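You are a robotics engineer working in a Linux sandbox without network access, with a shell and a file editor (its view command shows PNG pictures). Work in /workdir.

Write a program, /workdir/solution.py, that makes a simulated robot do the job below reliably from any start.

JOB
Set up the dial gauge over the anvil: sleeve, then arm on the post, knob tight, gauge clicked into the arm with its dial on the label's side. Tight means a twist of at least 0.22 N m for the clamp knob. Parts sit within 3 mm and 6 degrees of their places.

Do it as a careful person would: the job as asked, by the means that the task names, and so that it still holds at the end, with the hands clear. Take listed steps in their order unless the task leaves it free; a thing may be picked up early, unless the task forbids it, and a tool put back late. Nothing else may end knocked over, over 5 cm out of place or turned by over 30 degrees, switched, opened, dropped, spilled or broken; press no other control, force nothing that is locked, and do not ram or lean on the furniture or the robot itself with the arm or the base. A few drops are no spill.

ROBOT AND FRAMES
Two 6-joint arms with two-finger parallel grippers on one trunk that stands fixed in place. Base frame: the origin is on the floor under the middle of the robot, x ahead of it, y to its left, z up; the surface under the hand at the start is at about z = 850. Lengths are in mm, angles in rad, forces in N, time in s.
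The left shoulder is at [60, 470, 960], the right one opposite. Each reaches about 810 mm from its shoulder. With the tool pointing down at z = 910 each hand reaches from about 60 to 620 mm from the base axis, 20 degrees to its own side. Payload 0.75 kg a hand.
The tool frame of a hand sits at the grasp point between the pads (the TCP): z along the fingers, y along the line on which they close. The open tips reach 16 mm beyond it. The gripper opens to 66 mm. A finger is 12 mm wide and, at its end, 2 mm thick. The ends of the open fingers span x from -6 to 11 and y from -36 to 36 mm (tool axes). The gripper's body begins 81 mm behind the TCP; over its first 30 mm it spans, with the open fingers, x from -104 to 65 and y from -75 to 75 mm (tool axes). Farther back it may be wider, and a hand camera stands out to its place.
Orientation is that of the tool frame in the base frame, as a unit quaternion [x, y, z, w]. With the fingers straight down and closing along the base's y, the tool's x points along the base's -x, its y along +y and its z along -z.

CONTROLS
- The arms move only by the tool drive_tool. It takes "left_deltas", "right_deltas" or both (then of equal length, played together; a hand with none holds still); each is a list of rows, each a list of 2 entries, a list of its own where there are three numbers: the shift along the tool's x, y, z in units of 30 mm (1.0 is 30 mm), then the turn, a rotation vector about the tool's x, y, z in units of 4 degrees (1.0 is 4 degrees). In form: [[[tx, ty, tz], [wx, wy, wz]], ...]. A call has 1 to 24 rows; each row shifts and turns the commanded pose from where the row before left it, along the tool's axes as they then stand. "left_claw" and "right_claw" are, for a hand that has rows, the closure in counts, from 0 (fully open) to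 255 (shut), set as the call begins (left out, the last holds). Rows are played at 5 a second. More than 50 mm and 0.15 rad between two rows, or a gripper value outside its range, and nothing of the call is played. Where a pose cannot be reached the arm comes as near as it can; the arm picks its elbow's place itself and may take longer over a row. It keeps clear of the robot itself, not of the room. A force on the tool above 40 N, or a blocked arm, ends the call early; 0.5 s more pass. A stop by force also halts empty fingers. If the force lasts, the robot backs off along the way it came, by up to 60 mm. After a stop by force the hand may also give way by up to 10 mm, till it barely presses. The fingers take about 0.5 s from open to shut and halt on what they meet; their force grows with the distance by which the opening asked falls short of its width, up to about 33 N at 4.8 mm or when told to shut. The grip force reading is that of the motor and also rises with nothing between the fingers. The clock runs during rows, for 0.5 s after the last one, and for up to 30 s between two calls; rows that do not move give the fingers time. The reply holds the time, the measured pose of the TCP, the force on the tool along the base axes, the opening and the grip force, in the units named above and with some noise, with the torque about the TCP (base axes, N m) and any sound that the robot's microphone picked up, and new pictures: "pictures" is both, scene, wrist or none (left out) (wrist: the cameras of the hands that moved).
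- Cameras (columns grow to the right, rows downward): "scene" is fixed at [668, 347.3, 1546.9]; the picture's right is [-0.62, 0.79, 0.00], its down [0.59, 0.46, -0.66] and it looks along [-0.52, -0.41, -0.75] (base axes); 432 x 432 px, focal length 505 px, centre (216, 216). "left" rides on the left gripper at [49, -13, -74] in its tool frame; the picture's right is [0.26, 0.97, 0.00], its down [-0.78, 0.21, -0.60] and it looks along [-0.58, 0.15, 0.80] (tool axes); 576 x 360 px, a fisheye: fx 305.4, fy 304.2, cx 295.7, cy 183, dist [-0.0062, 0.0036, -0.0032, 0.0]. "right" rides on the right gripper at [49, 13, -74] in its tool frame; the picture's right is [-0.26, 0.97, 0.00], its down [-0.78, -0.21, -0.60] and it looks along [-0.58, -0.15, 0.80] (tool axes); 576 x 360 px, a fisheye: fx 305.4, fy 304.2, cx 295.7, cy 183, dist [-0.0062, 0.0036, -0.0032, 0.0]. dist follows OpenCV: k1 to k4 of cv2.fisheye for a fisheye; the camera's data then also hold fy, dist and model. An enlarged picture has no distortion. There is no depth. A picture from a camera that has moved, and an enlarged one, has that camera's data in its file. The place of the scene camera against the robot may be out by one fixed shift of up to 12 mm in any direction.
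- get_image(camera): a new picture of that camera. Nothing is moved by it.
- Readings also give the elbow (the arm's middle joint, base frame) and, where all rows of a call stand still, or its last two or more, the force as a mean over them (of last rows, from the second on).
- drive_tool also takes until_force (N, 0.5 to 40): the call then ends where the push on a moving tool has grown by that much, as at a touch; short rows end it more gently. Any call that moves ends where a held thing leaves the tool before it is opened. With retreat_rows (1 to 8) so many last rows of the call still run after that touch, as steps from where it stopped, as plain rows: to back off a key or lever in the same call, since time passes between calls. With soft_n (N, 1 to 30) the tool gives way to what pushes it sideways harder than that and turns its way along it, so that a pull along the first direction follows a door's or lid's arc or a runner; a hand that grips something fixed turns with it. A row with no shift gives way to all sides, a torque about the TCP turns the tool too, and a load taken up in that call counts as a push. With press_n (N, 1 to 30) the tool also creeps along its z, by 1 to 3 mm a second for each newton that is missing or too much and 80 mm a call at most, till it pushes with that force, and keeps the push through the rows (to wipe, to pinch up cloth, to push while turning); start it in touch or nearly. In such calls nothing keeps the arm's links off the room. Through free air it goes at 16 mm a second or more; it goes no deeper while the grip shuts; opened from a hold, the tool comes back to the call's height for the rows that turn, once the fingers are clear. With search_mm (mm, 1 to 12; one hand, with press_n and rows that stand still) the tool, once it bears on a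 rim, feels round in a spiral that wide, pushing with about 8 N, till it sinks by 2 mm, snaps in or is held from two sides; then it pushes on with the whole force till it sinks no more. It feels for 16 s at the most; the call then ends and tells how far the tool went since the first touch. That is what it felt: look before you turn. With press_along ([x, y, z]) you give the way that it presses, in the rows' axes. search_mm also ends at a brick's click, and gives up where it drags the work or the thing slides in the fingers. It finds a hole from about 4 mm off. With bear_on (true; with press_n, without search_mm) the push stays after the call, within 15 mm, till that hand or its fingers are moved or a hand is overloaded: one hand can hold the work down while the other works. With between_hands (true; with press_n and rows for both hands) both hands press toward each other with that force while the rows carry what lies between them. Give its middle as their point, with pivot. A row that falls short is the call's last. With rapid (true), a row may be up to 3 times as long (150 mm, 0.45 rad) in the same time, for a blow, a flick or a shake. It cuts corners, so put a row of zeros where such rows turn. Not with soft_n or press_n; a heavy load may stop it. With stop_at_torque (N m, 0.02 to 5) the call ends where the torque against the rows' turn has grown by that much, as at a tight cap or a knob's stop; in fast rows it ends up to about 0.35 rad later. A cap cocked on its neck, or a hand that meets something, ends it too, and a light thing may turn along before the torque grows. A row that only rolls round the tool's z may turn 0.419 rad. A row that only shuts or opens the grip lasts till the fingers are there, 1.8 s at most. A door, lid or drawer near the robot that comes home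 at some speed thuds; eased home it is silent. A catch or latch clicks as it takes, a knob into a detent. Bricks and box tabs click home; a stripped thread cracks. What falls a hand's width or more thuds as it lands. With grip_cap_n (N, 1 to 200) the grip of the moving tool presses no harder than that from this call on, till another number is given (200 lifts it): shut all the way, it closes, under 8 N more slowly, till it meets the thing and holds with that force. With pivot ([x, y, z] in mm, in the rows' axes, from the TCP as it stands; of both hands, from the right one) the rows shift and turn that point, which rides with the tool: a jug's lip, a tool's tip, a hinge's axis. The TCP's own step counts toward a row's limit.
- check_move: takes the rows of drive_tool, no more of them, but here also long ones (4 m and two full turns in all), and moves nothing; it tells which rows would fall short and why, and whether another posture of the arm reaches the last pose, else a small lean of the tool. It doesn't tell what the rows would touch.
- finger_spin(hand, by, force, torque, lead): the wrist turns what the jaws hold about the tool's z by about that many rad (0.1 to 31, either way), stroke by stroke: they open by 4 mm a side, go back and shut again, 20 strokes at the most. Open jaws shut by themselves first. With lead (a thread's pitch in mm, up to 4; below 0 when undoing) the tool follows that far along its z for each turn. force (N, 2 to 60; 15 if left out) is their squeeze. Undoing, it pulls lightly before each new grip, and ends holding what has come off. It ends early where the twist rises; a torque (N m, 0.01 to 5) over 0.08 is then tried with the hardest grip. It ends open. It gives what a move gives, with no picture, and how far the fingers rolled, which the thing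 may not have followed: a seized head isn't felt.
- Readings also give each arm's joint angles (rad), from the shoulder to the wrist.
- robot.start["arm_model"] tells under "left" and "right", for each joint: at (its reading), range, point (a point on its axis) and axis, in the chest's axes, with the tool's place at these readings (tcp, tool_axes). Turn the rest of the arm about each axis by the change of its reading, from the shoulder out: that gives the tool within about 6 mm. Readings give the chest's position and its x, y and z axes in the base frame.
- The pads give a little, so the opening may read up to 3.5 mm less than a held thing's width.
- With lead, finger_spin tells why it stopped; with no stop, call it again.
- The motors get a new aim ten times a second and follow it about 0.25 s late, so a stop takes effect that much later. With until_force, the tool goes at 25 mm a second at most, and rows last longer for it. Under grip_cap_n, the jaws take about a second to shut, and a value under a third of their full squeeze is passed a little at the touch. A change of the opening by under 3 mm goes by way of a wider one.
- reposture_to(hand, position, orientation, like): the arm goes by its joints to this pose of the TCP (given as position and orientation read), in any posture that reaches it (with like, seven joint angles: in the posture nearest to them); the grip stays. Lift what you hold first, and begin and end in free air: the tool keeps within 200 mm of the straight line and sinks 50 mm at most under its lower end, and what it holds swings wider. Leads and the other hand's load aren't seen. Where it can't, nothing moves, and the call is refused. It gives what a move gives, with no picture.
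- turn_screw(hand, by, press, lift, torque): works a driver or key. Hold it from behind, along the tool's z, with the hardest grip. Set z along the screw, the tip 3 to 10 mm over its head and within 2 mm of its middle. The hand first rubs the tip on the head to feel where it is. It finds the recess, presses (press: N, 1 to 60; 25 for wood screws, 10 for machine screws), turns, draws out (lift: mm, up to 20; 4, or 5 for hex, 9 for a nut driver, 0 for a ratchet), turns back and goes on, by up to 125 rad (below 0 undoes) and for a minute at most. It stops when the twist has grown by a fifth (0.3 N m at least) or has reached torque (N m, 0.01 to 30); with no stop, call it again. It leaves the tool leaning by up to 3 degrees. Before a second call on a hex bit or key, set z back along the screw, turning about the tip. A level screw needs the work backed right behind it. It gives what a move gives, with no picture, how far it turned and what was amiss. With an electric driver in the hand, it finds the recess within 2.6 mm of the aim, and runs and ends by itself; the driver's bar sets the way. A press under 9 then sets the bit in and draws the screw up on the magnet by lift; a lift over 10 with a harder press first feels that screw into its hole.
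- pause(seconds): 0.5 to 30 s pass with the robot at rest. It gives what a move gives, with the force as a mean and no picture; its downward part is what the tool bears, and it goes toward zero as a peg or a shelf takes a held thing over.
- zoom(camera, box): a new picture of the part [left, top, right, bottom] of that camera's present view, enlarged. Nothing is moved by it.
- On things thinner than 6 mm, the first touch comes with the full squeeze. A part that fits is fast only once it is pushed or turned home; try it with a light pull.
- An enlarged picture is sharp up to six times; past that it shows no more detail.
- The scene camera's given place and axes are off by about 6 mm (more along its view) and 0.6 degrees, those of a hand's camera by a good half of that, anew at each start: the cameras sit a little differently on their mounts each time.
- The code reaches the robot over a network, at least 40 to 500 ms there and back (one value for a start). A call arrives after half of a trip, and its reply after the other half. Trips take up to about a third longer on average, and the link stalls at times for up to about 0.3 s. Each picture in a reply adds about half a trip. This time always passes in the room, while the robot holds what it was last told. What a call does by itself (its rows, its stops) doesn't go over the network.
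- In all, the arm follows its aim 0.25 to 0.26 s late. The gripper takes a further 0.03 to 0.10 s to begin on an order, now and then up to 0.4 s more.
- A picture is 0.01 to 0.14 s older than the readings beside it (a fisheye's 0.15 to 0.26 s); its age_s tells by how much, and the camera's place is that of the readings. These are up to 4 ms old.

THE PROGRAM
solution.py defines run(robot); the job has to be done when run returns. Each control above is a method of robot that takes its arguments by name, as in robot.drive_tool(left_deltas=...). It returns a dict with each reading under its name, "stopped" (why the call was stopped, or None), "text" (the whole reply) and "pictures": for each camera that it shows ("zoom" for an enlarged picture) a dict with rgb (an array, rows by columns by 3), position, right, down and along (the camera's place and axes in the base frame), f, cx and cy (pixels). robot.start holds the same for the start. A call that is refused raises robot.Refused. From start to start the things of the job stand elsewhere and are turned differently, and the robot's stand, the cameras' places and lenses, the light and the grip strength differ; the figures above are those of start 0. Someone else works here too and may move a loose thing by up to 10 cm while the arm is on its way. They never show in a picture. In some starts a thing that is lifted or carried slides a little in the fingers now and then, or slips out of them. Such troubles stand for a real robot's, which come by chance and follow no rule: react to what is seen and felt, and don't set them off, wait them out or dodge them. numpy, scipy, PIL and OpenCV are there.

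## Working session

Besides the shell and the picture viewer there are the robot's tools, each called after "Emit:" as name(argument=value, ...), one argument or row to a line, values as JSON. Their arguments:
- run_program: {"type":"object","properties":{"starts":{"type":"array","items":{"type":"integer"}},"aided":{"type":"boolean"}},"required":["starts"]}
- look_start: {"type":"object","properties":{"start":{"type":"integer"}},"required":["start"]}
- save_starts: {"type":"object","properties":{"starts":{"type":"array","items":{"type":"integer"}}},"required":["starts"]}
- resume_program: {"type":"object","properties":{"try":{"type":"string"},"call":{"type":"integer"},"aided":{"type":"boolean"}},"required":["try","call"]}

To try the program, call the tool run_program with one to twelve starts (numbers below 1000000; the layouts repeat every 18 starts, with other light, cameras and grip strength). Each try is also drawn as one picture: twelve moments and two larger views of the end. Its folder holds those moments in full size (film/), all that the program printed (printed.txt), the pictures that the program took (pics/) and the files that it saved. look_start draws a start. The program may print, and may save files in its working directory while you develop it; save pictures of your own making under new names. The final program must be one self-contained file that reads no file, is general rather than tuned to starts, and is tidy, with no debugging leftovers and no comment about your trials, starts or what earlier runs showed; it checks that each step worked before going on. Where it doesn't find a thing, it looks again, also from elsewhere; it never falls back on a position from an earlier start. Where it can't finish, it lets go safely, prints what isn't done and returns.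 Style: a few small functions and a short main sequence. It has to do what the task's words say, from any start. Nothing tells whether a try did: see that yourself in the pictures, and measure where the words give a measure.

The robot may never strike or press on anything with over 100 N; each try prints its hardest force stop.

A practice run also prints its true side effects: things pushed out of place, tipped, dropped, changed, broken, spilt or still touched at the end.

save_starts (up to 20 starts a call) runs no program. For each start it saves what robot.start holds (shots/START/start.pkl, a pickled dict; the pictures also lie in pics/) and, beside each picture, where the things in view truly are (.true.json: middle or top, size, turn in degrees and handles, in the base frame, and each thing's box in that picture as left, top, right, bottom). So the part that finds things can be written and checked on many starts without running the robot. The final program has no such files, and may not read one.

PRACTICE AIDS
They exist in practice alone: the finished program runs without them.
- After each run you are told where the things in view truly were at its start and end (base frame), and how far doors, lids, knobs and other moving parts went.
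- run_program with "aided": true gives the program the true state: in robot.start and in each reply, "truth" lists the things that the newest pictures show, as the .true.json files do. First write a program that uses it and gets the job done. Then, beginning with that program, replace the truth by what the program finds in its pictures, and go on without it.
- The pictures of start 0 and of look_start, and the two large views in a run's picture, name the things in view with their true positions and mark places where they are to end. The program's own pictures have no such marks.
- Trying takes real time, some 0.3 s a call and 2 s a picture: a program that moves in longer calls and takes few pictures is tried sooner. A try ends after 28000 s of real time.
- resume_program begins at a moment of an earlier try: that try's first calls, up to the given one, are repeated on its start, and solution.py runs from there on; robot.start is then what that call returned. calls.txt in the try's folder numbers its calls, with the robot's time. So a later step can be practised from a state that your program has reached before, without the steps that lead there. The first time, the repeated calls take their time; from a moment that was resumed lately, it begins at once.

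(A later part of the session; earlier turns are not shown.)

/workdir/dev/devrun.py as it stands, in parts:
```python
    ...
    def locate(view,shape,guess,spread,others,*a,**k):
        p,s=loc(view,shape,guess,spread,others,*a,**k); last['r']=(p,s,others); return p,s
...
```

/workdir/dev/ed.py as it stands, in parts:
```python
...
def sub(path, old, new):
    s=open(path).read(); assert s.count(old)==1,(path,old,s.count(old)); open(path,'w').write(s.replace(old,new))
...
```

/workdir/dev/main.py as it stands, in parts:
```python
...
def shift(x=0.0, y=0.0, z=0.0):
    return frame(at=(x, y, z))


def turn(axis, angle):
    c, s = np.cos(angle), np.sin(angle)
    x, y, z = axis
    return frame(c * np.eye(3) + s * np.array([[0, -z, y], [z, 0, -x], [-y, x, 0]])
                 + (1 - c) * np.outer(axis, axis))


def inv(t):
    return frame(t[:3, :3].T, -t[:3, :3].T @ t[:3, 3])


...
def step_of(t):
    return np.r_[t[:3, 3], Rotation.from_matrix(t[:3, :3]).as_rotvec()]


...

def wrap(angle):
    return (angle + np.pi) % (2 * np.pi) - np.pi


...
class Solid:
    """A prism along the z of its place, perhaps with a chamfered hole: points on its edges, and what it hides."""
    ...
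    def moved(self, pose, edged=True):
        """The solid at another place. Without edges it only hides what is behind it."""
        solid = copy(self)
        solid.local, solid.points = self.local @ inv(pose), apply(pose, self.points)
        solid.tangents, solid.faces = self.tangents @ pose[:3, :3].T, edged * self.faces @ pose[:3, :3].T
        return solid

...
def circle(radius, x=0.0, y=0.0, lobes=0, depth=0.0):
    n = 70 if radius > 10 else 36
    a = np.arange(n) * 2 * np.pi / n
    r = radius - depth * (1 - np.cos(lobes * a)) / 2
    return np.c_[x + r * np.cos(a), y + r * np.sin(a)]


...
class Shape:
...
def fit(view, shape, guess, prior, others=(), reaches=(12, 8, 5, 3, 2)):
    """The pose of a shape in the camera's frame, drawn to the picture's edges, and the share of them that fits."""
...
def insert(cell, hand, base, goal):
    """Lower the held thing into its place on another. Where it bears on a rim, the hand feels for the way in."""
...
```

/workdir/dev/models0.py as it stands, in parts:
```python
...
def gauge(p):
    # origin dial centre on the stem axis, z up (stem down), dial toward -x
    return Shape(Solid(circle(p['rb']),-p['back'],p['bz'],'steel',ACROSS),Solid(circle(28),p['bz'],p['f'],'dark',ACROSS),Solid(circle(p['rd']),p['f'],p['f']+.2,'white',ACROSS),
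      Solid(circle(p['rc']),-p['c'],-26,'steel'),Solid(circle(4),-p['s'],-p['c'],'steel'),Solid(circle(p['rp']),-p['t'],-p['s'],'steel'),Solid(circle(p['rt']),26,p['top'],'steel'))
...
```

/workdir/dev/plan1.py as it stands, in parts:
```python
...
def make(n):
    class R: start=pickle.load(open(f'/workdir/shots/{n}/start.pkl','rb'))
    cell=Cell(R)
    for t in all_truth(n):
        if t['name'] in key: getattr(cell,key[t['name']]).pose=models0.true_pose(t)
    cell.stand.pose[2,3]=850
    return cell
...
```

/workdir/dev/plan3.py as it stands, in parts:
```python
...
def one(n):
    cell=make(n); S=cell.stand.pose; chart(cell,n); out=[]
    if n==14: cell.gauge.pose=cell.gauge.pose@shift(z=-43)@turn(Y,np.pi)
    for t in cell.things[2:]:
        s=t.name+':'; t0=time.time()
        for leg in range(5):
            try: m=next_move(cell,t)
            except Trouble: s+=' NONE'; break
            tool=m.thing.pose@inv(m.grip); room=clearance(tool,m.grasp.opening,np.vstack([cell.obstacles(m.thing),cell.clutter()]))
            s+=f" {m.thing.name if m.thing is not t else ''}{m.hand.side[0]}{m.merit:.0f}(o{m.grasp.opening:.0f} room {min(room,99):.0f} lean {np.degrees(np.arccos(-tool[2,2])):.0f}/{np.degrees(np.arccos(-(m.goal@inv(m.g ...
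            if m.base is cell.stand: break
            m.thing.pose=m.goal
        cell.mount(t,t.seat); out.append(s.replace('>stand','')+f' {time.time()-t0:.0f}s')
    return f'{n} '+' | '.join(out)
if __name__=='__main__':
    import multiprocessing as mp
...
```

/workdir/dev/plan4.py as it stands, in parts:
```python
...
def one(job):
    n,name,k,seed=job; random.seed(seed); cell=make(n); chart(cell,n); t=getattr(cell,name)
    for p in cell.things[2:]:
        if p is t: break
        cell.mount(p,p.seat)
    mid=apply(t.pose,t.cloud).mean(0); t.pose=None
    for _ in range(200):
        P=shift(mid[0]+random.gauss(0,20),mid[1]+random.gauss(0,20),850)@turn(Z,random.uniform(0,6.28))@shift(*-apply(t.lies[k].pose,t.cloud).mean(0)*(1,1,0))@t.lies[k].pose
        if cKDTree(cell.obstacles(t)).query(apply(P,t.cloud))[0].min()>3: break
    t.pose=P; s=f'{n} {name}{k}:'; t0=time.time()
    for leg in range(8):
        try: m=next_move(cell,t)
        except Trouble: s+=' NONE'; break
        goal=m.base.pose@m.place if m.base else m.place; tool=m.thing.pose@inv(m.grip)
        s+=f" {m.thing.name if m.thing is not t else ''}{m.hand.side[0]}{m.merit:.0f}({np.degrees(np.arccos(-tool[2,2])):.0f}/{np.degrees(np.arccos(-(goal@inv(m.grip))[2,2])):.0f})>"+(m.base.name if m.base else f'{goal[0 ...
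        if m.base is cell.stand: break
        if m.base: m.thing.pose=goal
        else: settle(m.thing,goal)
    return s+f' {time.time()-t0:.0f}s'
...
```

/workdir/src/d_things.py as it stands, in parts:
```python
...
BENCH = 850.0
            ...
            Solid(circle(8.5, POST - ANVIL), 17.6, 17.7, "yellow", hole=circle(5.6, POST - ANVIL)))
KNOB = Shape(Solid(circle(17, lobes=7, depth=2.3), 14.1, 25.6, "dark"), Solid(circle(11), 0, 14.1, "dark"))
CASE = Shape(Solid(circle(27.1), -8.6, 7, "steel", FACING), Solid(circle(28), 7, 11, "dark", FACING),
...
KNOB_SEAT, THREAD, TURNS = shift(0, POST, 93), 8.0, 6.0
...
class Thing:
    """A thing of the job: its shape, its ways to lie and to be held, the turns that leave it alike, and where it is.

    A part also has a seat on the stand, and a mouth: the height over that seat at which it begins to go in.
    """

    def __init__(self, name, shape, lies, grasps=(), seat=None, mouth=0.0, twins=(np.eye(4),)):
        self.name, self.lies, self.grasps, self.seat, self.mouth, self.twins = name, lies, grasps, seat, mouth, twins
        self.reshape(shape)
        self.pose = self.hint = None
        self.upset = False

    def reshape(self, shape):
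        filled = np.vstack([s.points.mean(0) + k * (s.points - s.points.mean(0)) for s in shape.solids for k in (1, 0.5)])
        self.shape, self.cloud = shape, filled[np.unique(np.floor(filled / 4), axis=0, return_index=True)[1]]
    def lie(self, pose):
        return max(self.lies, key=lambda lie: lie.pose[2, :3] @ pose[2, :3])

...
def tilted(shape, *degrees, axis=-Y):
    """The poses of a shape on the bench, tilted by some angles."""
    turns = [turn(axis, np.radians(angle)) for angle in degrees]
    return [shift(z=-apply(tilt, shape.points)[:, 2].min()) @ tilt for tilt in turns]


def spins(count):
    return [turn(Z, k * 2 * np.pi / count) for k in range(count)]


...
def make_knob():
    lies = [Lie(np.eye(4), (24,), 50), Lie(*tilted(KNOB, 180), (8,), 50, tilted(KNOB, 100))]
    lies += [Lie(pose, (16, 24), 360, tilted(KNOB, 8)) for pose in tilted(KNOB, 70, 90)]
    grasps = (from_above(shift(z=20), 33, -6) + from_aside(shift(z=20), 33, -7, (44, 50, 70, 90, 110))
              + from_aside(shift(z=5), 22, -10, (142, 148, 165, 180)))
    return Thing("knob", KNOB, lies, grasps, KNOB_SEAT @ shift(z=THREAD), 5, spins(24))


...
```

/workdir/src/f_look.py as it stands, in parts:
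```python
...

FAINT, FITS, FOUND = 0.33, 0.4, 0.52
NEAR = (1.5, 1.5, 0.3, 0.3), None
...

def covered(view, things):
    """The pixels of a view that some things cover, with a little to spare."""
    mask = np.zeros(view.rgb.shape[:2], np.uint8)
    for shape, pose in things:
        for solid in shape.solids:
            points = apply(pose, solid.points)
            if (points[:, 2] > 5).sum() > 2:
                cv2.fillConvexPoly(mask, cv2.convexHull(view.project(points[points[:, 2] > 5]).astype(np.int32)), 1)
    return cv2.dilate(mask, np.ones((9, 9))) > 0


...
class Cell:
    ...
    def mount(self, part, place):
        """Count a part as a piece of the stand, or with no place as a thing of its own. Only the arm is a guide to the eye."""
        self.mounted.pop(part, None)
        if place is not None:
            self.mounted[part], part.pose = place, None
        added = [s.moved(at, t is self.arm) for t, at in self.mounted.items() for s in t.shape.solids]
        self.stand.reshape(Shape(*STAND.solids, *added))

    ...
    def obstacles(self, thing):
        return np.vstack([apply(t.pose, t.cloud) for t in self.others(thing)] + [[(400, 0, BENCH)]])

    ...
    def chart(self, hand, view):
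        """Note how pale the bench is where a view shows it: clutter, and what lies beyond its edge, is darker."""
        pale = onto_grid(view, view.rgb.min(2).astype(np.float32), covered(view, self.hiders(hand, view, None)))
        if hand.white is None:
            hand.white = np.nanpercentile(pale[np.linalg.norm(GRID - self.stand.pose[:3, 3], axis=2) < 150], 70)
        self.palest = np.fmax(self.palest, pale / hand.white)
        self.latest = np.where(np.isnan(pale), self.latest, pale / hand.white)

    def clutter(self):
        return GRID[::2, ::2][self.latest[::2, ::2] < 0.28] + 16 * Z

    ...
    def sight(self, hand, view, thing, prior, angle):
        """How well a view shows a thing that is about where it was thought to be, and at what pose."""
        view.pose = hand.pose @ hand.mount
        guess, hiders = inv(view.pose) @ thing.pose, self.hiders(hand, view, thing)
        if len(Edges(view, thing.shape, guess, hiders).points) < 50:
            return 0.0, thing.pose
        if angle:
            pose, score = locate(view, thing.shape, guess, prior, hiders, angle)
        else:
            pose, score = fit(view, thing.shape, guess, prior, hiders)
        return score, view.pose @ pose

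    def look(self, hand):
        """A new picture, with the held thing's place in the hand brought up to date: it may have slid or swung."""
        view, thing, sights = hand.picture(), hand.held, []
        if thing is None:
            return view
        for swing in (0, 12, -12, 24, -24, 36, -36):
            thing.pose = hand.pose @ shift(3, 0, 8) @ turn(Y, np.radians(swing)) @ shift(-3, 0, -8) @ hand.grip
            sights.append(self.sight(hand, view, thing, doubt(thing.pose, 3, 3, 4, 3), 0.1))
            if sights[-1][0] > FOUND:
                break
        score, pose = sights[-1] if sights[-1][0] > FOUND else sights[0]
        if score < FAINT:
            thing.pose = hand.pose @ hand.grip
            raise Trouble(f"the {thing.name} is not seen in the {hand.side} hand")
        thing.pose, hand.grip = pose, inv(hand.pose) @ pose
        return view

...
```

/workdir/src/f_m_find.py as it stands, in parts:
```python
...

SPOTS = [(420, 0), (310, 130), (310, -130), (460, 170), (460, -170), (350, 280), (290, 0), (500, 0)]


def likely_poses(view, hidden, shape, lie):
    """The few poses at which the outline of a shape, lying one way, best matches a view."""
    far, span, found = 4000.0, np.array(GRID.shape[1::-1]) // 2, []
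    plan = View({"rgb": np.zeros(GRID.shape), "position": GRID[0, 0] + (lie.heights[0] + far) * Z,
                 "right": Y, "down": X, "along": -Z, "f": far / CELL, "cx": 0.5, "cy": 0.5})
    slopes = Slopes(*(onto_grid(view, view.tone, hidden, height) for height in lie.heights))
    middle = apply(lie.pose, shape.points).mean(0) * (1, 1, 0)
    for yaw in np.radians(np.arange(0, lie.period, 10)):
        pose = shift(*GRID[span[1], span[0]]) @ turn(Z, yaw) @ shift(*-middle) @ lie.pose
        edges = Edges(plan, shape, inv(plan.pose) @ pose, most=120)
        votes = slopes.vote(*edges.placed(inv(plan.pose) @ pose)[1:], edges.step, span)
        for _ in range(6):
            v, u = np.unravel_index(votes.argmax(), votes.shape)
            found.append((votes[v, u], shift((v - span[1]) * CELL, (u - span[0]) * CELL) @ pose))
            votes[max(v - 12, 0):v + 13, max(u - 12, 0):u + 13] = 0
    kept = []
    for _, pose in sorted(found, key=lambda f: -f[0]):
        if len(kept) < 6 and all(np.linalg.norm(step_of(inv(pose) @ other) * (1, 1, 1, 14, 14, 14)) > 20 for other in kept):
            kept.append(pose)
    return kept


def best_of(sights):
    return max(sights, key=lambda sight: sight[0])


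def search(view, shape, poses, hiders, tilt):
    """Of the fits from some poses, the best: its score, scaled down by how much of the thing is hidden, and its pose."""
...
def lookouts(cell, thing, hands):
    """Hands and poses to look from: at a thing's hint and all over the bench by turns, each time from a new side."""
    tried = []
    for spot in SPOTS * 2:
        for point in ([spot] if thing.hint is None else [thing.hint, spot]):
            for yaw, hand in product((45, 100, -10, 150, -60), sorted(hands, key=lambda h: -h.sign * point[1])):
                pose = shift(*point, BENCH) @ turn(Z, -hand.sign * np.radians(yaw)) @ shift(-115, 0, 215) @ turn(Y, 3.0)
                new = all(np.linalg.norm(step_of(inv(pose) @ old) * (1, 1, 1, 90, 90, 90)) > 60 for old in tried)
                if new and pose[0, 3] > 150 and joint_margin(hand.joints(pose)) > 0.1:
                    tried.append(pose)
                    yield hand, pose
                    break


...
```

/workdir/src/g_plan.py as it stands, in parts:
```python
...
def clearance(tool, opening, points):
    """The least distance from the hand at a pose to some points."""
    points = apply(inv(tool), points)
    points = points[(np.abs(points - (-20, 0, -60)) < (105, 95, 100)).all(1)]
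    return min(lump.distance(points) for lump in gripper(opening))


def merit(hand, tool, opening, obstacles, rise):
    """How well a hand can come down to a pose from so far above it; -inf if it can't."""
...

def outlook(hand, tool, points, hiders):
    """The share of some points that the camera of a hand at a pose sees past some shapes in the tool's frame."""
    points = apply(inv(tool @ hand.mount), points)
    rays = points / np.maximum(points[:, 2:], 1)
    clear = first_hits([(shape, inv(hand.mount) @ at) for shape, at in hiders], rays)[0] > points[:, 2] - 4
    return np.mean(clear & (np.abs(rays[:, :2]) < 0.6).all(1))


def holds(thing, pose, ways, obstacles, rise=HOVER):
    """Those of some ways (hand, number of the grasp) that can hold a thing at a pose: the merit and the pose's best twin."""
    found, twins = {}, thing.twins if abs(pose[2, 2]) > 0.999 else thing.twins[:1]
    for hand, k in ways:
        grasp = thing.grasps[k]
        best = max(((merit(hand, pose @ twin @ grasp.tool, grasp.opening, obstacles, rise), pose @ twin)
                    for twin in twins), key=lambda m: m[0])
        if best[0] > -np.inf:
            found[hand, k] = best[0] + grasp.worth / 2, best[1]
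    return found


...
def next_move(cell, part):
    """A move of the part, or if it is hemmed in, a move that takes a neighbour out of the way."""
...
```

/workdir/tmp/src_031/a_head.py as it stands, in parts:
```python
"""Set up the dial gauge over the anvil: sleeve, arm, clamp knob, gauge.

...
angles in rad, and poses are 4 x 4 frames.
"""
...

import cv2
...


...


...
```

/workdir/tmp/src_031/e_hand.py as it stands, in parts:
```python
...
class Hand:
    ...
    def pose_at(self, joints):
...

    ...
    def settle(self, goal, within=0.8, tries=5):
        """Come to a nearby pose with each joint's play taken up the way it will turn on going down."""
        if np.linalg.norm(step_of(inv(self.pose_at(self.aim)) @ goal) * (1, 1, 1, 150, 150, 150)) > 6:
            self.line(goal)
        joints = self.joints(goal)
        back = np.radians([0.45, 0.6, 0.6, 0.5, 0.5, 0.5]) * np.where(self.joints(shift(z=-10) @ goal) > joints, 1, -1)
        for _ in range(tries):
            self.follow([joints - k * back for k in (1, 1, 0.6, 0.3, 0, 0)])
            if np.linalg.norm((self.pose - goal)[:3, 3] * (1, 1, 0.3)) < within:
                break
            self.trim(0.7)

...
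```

```bash
cd /workdir && export OMP_NUM_THREADS=1 OPENBLAS_NUM_THREADS=1 && cp -r src tmp/src_032 && python3 - <<'E'
import sys; sys.path.insert(0,'dev')
from ed import *
# knob: lobes at any phase
sub('src/d_things.py','''KNOB = Shape(Solid(circle(17, lobes=7, depth=2.3), 14.1, 25.6, "dark"), Solid(circle(11), 0, 14.1, "dark"))''',
'''KNOB = Shape(Solid(-circle(17, lobes=7, depth=2.3), 14.1, 25.6, "dark"), Solid(circle(11), 0, 14.1, "dark"))''')
sub('src/d_things.py','''    A part also has a seat on the stand, and a mouth: the height over that seat at which it begins to go in.
    """
''','''    A part also has a seat on the stand, and a mouth: the height over that seat at which it begins to go in.
    Guises are the shapes that it may show when it has rolled.
    """
''')
sub('src/d_things.py','''mouth=0.0, twins=(np.eye(4),)):''','''mouth=0.0, twins=(np.eye(4),), guises=()):''')
sub('src/d_things.py','''        self.upset = False

''','''        self.guises, self.upset, self.failed = guises, False, []

''')
sub('src/d_things.py','tilted(KNOB, 70, 90)','tilted(KNOB, 68, 90)')
sub('src/d_things.py','''    return Thing("knob", KNOB, lies, grasps, KNOB_SEAT @ shift(z=THREAD), 5, spins(24))''',
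'''    guises = [Shape(*(solid.moved(spin) for solid in KNOB.solids)) for spin in spins(42)[:6]]
    return Thing("knob", KNOB, lies, grasps, KNOB_SEAT @ shift(z=THREAD), 5, spins(24), guises)''')
sub('src/f_look.py','''        if angle:
            pose, score = locate(view, thing.shape, guess, prior, hiders, angle)
        else:
            pose, score = fit(view, thing.shape, guess, prior, hiders)
        return score, view.pose @ pose
''','''        shapes = thing.guises if thing.guises and thing.lie(thing.pose).tipped else [thing.shape]
        fits = {s: locate(view, s, guess, prior, hiders, angle) if angle else fit(view, s, guess, prior, hiders) for s in shapes}
        thing.shape = max(fits, key=lambda shape: fits[shape][1])
        pose, score = fits[thing.shape]
        return score, view.pose @ pose
''')
sub('src/f_look.py','FAINT, FITS, FOUND = 0.33, 0.4, 0.52','FAINT, FITS, FOUND, PLAIN = 0.33, 0.4, 0.52, 0.64')
sub('src/f_look.py','''            if sights[-1][0] > FOUND:
                break
        score, pose = sights[-1] if sights[-1][0] > FOUND else sights[0]
''','''            if sights[-1][0] > PLAIN:
                break
        score, pose = best_of(sights) if best_of(sights)[0] > max(FOUND, sights[0][0] + 0.04) else sights[0]
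''')
sub('src/f_m_find.py','''def best_of(sights):
    return max(sights, key=lambda sight: sight[0])


''','')
sub('src/f_look.py','''def covered(view, things):''','''def best_of(sights):
    return max(sights, key=lambda sight: sight[0])


def covered(view, things):''')
# overhead lookouts
sub('src/f_m_find.py','''SPOTS = [(420, 0), (310, 130), (310, -130), (460, 170), (460, -170), (350, 280), (290, 0), (500, 0)]
''','''SPOTS = [(420, 0), (310, 130), (310, -130), (460, 170), (460, -170), (350, 280), (290, 0), (500, 0)]
# The sides to look from: degrees round the spot, and degrees from a slanting view toward one from overhead.
SIDES = [(45, 0), (180, 30), (100, 0), (270, 30), (-10, 0), (150, 0), (-60, 0)]
''')
sub('src/f_m_find.py','''            for yaw, hand in product((45, 100, -10, 150, -60), sorted(hands, key=lambda h: -h.sign * point[1])):
                pose = shift(*point, BENCH) @ turn(Z, -hand.sign * np.radians(yaw)) @ shift(-115, 0, 215) @ turn(Y, 3.0)
''','''            for (yaw, pitch), hand in product(np.radians(SIDES), sorted(hands, key=lambda h: -h.sign * point[1])):
                pose = shift(*point, BENCH) @ turn(Z, -hand.sign * yaw) @ turn(Y, pitch) @ shift(-115, 0, 215) @ turn(Y, 3.0)
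''')
# closing check, failed grasps
sub('src/g_plan.py','''def outlook(hand,''','''def grasp_merit(hand, tool, grasp, obstacles, rise):
    """As merit, for a grasp: its fingers must not close on anything else."""
    score = merit(hand, tool, grasp.opening, obstacles, rise)
    return -np.inf if score == -np.inf or clearance(tool, grasp.width, obstacles) < 0.5 else score + grasp.worth / 2


def outlook(hand,''')
sub('src/g_plan.py','''        best = max(((merit(hand, pose @ twin @ grasp.tool, grasp.opening, obstacles, rise), pose @ twin)
                    for twin in twins), key=lambda m: m[0])
        if best[0] > -np.inf:
            found[hand, k] = best[0] + grasp.worth / 2, best[1]
''','''        best = best_of((grasp_merit(hand, pose @ twin @ grasp.tool, grasp, obstacles, rise), pose @ twin) for twin in twins)
        if best[0] > -np.inf:
            found[hand, k] = best[0] - 12 * sum(apart(best[1] @ grasp.tool, tool, 50) < 25 for tool in thing.failed), best[1]
''')
sub('src/a_head.py','''def wrap(angle):''','''def apart(a, b, lever):
    """How far two poses are apart, with the turn between them counted at a lever."""
    return np.linalg.norm(step_of(inv(a) @ b) * (1, 1, 1, lever, lever, lever))


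def wrap(angle):''')
sub('src/e_hand.py','np.linalg.norm(step_of(inv(self.pose_at(self.aim)) @ goal) * (1, 1, 1, 150, 150, 150)) > 6','apart(self.pose_at(self.aim), goal, 150) > 6')
sub('src/f_m_find.py','all(np.linalg.norm(step_of(inv(pose) @ other) * (1, 1, 1, 14, 14, 14)) > 20 for other in kept)','all(apart(pose, other, 14) > 20 for other in kept)')
sub('src/f_m_find.py','''                new = all(np.linalg.norm(step_of(inv(pose) @ old) * (1, 1, 1, 90, 90, 90)) > 60 for old in tried)
''','''                new = all(apart(pose, old, 90) > 60 for old in tried)
''')
E
sh build.sh; cat > dev/plan5.py <<'E'
"""planner over layouts: python3 dev/plan5.py 'starts'"""
from plan3 import *
def one(n):
    cell=make(n); chart(cell,n); out=[]
    if n==14: cell.gauge.pose=cell.gauge.pose@shift(z=-43)@turn(Y,np.pi)
    for t in cell.things[2:]:
        s=t.name+':'; t0=time.time()
        for leg in range(5):
            try: m=next_move(cell,t)
            except Trouble: s+=' NONE'; break
            goal=m.base.pose@m.place if m.base else m.place
            tool=m.thing.pose@inv(m.grip); obs=np.vstack([cell.obstacles(m.thing),cell.clutter()]); room=clearance(tool,m.grasp.opening,obs)
            s+=f" {m.thing.name if m.thing is not t else ''}{m.hand.side[0]}{m.merit:.0f}(room {min(room,99):.0f}/{min(clearance(tool,m.grasp.width,obs),99):.0f} {np.degrees(np.arccos(-tool[2,2])):.0f}/{np.degrees(np.arccos(-(goal@inv(m.grip))[2,2])):.0f})>"+(m.base.name if m.base else f'{goal[0,3]:.0f},{goal[1,3]:.0f}')
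            if m.base is cell.stand: break
            m.thing.pose=goal
        cell.mount(t,t.seat); out.append(s.replace('>stand','')+f' {time.time()-t0:.0f}s')
    return f'{n} '+' | '.join(out)
if __name__=='__main__':
    import multiprocessing as mp
    with mp.Pool(2) as p:
        for r in p.imap(one,eval(sys.argv[1])): print(r,flush=True)
E
cd dev; timeout 550 python3 plan5.py 'range(18)'
```

```text
0 sleeve: l-1(room 16/23 0/0) 2s | arm: l-28(room 11/13 0/0)>260,40 l-7(room 16/20 0/0) 10s | knob: l-2(room 13/13 10/10) 2s | gauge: r-37(room 15/17 19/60)>rest r-7(room 21/26 70/70) 10s
1 sleeve: r-16(room 29/29 34/34) 1s | arm: r-7(room 25/25 0/0) 0s | knob: r-1(room 55/55 0/0) 1s | gauge: l-24(room 20/22 40/40)>310,-120 r-4(room 30/33 10/80) 7s
2 sleeve: l-6(room 31/36 26/26) 2s | arm: r-7(room 19/19 0/0) 0s | knob: r-2(room 26/27 10/10) 2s | gauge: r-38(room 4/6 40/40)>260,-160 r-4(room 28/28 10/80) 13s
3 sleeve: l-3(room 47/47 10/10) 1s | arm: r-13(room 11/15 18/18) 1s | knob: r-4(room 31/38 18/18) 2s | gauge: r-15(room 11/11 20/74) 2s
4 sleeve: r0(room 24/29 0/0) 2s | arm: r-49(room 4/6 0/0)>260,-160 r-7(room 56/56 0/0) 3s | knob: r-2(room 33/36 10/10) 2s | gauge: r-14(room 9/9 20/72) 2s
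5 sleeve: l-1(room 15/15 0/0) 2s | arm: l-7(room 17/17 0/0) 0s | knob: l-0(room 15/15 0/0) 2s | gauge: r-4(room 99/99 10/80) 2s
6 sleeve: l-1(room 14/14 0/0) 2s | arm: l-7(room 25/25 0/0) 0s | knob: l-2(room 30/34 10/10) 1s | gauge: NONE 3s
7 sleeve: l-1(room 36/44 0/0) 1s | arm: l-7(room 22/25 0/0) 0s | knob: l-6(room 28/28 26/26) 1s | gauge: r-4(room 80/80 10/80) 2s
8 sleeve: l-6(room 13/13 26/26) 1s | arm: l-13(room 36/37 26/26) 0s | knob: r-6(room 22/28 26/26) 1s | gauge: r-11(room 11/11 10/81) 1s
9 sleeve: l-1(room 22/29 0/0) 1s | arm: l-7(room 35/40 0/0) 0s | knob: l0(room 39/46 0/0) 2s | gauge: l-19(room 16/14 20/20)>310,-80 r-4(room 31/35 10/80) 13s
10 sleeve: l-6(room 36/36 26/26) 1s | arm: l-25(room 13/14 0/0)>310,0 r-13(room 15/15 26/26) 9s | knob: l-6(room 54/58 26/26) 1s | gauge: l-19(room 15/15 30/30)>310,-120 r-4(room 99/99 10/80) 13s
11 sleeve: l-6(room 38/38 26/26) 1s | arm: r-7(room 53/53 0/0) 0s | knob: r-2(room 16/18 10/10) 2s | gauge: l-20(room 12/14 40/40)>260,-80 r-4(room 99/99 10/80) 19s
12 sleeve: l-3(room 49/49 10/10) 2s | arm: l-11(room 45/45 18/18) 0s | knob: r-4(room 23/31 18/18) 1s | gauge: r-28(room 8/6 0/0)>260,-160 r-4(room 32/34 10/80) 9s
13 sleeve: r-6(room 23/26 26/26) 1s | arm: l-13(room 99/99 26/26) 0s | knob: l-6(room 99/99 26/26) 1s | gauge: r-6(room 14/18 10/81) 2s
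14 sleeve: r-4(room 13/14 18/18) 1s | arm: r-11(room 41/41 18/18) 0s | knob: l-4(room 18/18 18/18) 1s | gauge: r-47(room 5/5 30/61)>rest r-7(room 26/26 70/70) 9s
15 sleeve: l-1(room 16/16 0/0) 1s | arm: l-7(room 53/59 0/0) 0s | knob: l-2(room 13/13 10/10) 2s | gauge: l-5(room 19/21 10/80) 1s
16 sleeve: r0(room 15/19 0/0) 2s | arm: l-13(room 99/99 26/26) 0s | knob: r-2(room 43/44 10/10) 2s | gauge: r-22(room 11/12 63/63) 10s
17 sleeve: l-8(room 22/22 34/34) 1s | arm: l-15(room 99/99 34/34) 0s | knob: r-4(room 52/52 18/18) 1s | gauge: r-4(room 99/99 10/80) 1sTraceback (most recent call last):
  File "<stdin>", line 78, in <module>
  File "/workdir/dev/ed.py", line 3, in sub
    s=open(path).read(); assert s.count(old)==1,(path,old,s.count(old)); open(path,'w').write(s.replace(old,new))
                                ^^^^^^^^^^^^^^^
AssertionError: ('src/a_head.py', 'def wrap(angle):', 0)
```

```bash
cd /workdir; cat build.sh; wc -l src/*.py; cat src/a_head.py src/b_kin.py
```

```text
cd /workdir; cat $(ls src/*.py | LC_ALL=C sort) > dev/main.py
   24 src/a_head.py
   84 src/b_kin.py
  277 src/c_vis.py
  138 src/d_things.py
  190 src/e_hand.py
  135 src/f_look.py
  192 src/f_m_find.py
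  154 src/g_plan.py
  181 src/h_steps.py
  113 src/i_knob.py
   80 src/j_run.py
 1568 total
"""Set up the dial gauge over the anvil: sleeve, arm, clamp knob, gauge.

The things are found by fitting models of them to the edges in the hand cameras' pictures. Lengths are in mm,
angles in rad, and poses are 4 x 4 frames.
"""
from collections import namedtuple
from copy import copy
from functools import lru_cache
from itertools import islice, product

import cv2
import numpy as np
from scipy.spatial import ConvexHull, cKDTree
from scipy.spatial.transform import Rotation


class Trouble(Exception):
    """A step did not work."""


class Impasse(Trouble):
    """A step did not work, and another try would go the same way."""


# ---------------------------------------------------------------- frames

X, Y, Z = np.eye(3)


def unit(v):
    return v / np.maximum(np.linalg.norm(v, axis=-1, keepdims=True), 1e-12)


def frame(rot=np.eye(3), at=(0, 0, 0)):
    t = np.eye(4)
    t[:3, :3], t[:3, 3] = rot, at
    return t


def shift(x=0.0, y=0.0, z=0.0):
    return frame(at=(x, y, z))


def turn(axis, angle):
    c, s = np.cos(angle), np.sin(angle)
    x, y, z = axis
    return frame(c * np.eye(3) + s * np.array([[0, -z, y], [z, 0, -x], [-y, x, 0]])
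                 + (1 - c) * np.outer(axis, axis))


def inv(t):
    return frame(t[:3, :3].T, -t[:3, :3].T @ t[:3, 3])


def apply(t, points):
    return np.asarray(points, float) @ t[:3, :3].T + t[:3, 3]


def motion(step):
    """The frame of a shift and a rotation vector (six numbers)."""
    return frame(Rotation.from_rotvec(step[3:]).as_matrix(), step[:3])


def step_of(t):
    return np.r_[t[:3, 3], Rotation.from_matrix(t[:3, :3]).as_rotvec()]


def rigid(t):
    """A frame, freed of the rounding errors that chains of products build up."""
    return motion(step_of(t))


def wrap(angle):
    return (angle + np.pi) % (2 * np.pi) - np.pi


def yaw_of(t):
    return np.arctan2(t[1, 0], t[0, 0])


# ---------------------------------------------------------------- arm kinematics

SHOULDER = {"left": np.array([60.0, 470, 960]), "right": np.array([60.0, -470, 960])}
ELBOW_OFFSET, UPPER_ARM, FOREARM, WRIST = 59.55, 300.0, 300.0, 199.75
JOINT_LOW = np.array([-3.0, -1.7, 0.40, -2.9, -1.75, -2.95])
JOINT_HIGH = np.array([3.0, 1.18, 2.9, 2.9, 2.13, 2.95])


def forward(side, q):
    return (frame(at=SHOULDER[side]) @ turn(Z, q[0]) @ turn(Y, q[1]) @ shift(ELBOW_OFFSET, 0, UPPER_ARM)
            @ turn(Y, q[2]) @ shift(z=FOREARM) @ turn(Z, q[3]) @ turn(Y, q[4]) @ turn(Z, q[5]) @ shift(z=WRIST))


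def inverse(side, pose):
    """Joint angles for a tool pose (elbow up, wrist bent down); a pose out of reach gets a straight elbow."""
    w = pose[:3, 3] - WRIST * pose[:3, 2] - SHOULDER[side]
    upper, lean = np.hypot(ELBOW_OFFSET, UPPER_ARM), np.arctan2(ELBOW_OFFSET, UPPER_ARM)
    bend = np.arccos(np.clip((w @ w - upper ** 2 - FOREARM ** 2) / (2 * upper * FOREARM), -1, 1))
    waist = np.arctan2(w[1], w[0])
    lift = (np.arctan2(np.hypot(w[0], w[1]), w[2]) - lean
            - np.arctan2(FOREARM * np.sin(bend), upper + FOREARM * np.cos(bend)))
    r = (turn(Z, waist) @ turn(Y, lift + lean + bend))[:3, :3].T @ pose[:3, :3]
    return np.array([waist, lift, bend + lean, np.arctan2(r[1, 2], r[0, 2]),
                     np.arccos(np.clip(r[2, 2], -1, 1)), np.arctan2(r[2, 1], -r[2, 0])])


def joint_margin(q):
    return min((q - JOINT_LOW).min(), (JOINT_HIGH - q).min(), q[4] - 0.25)
```

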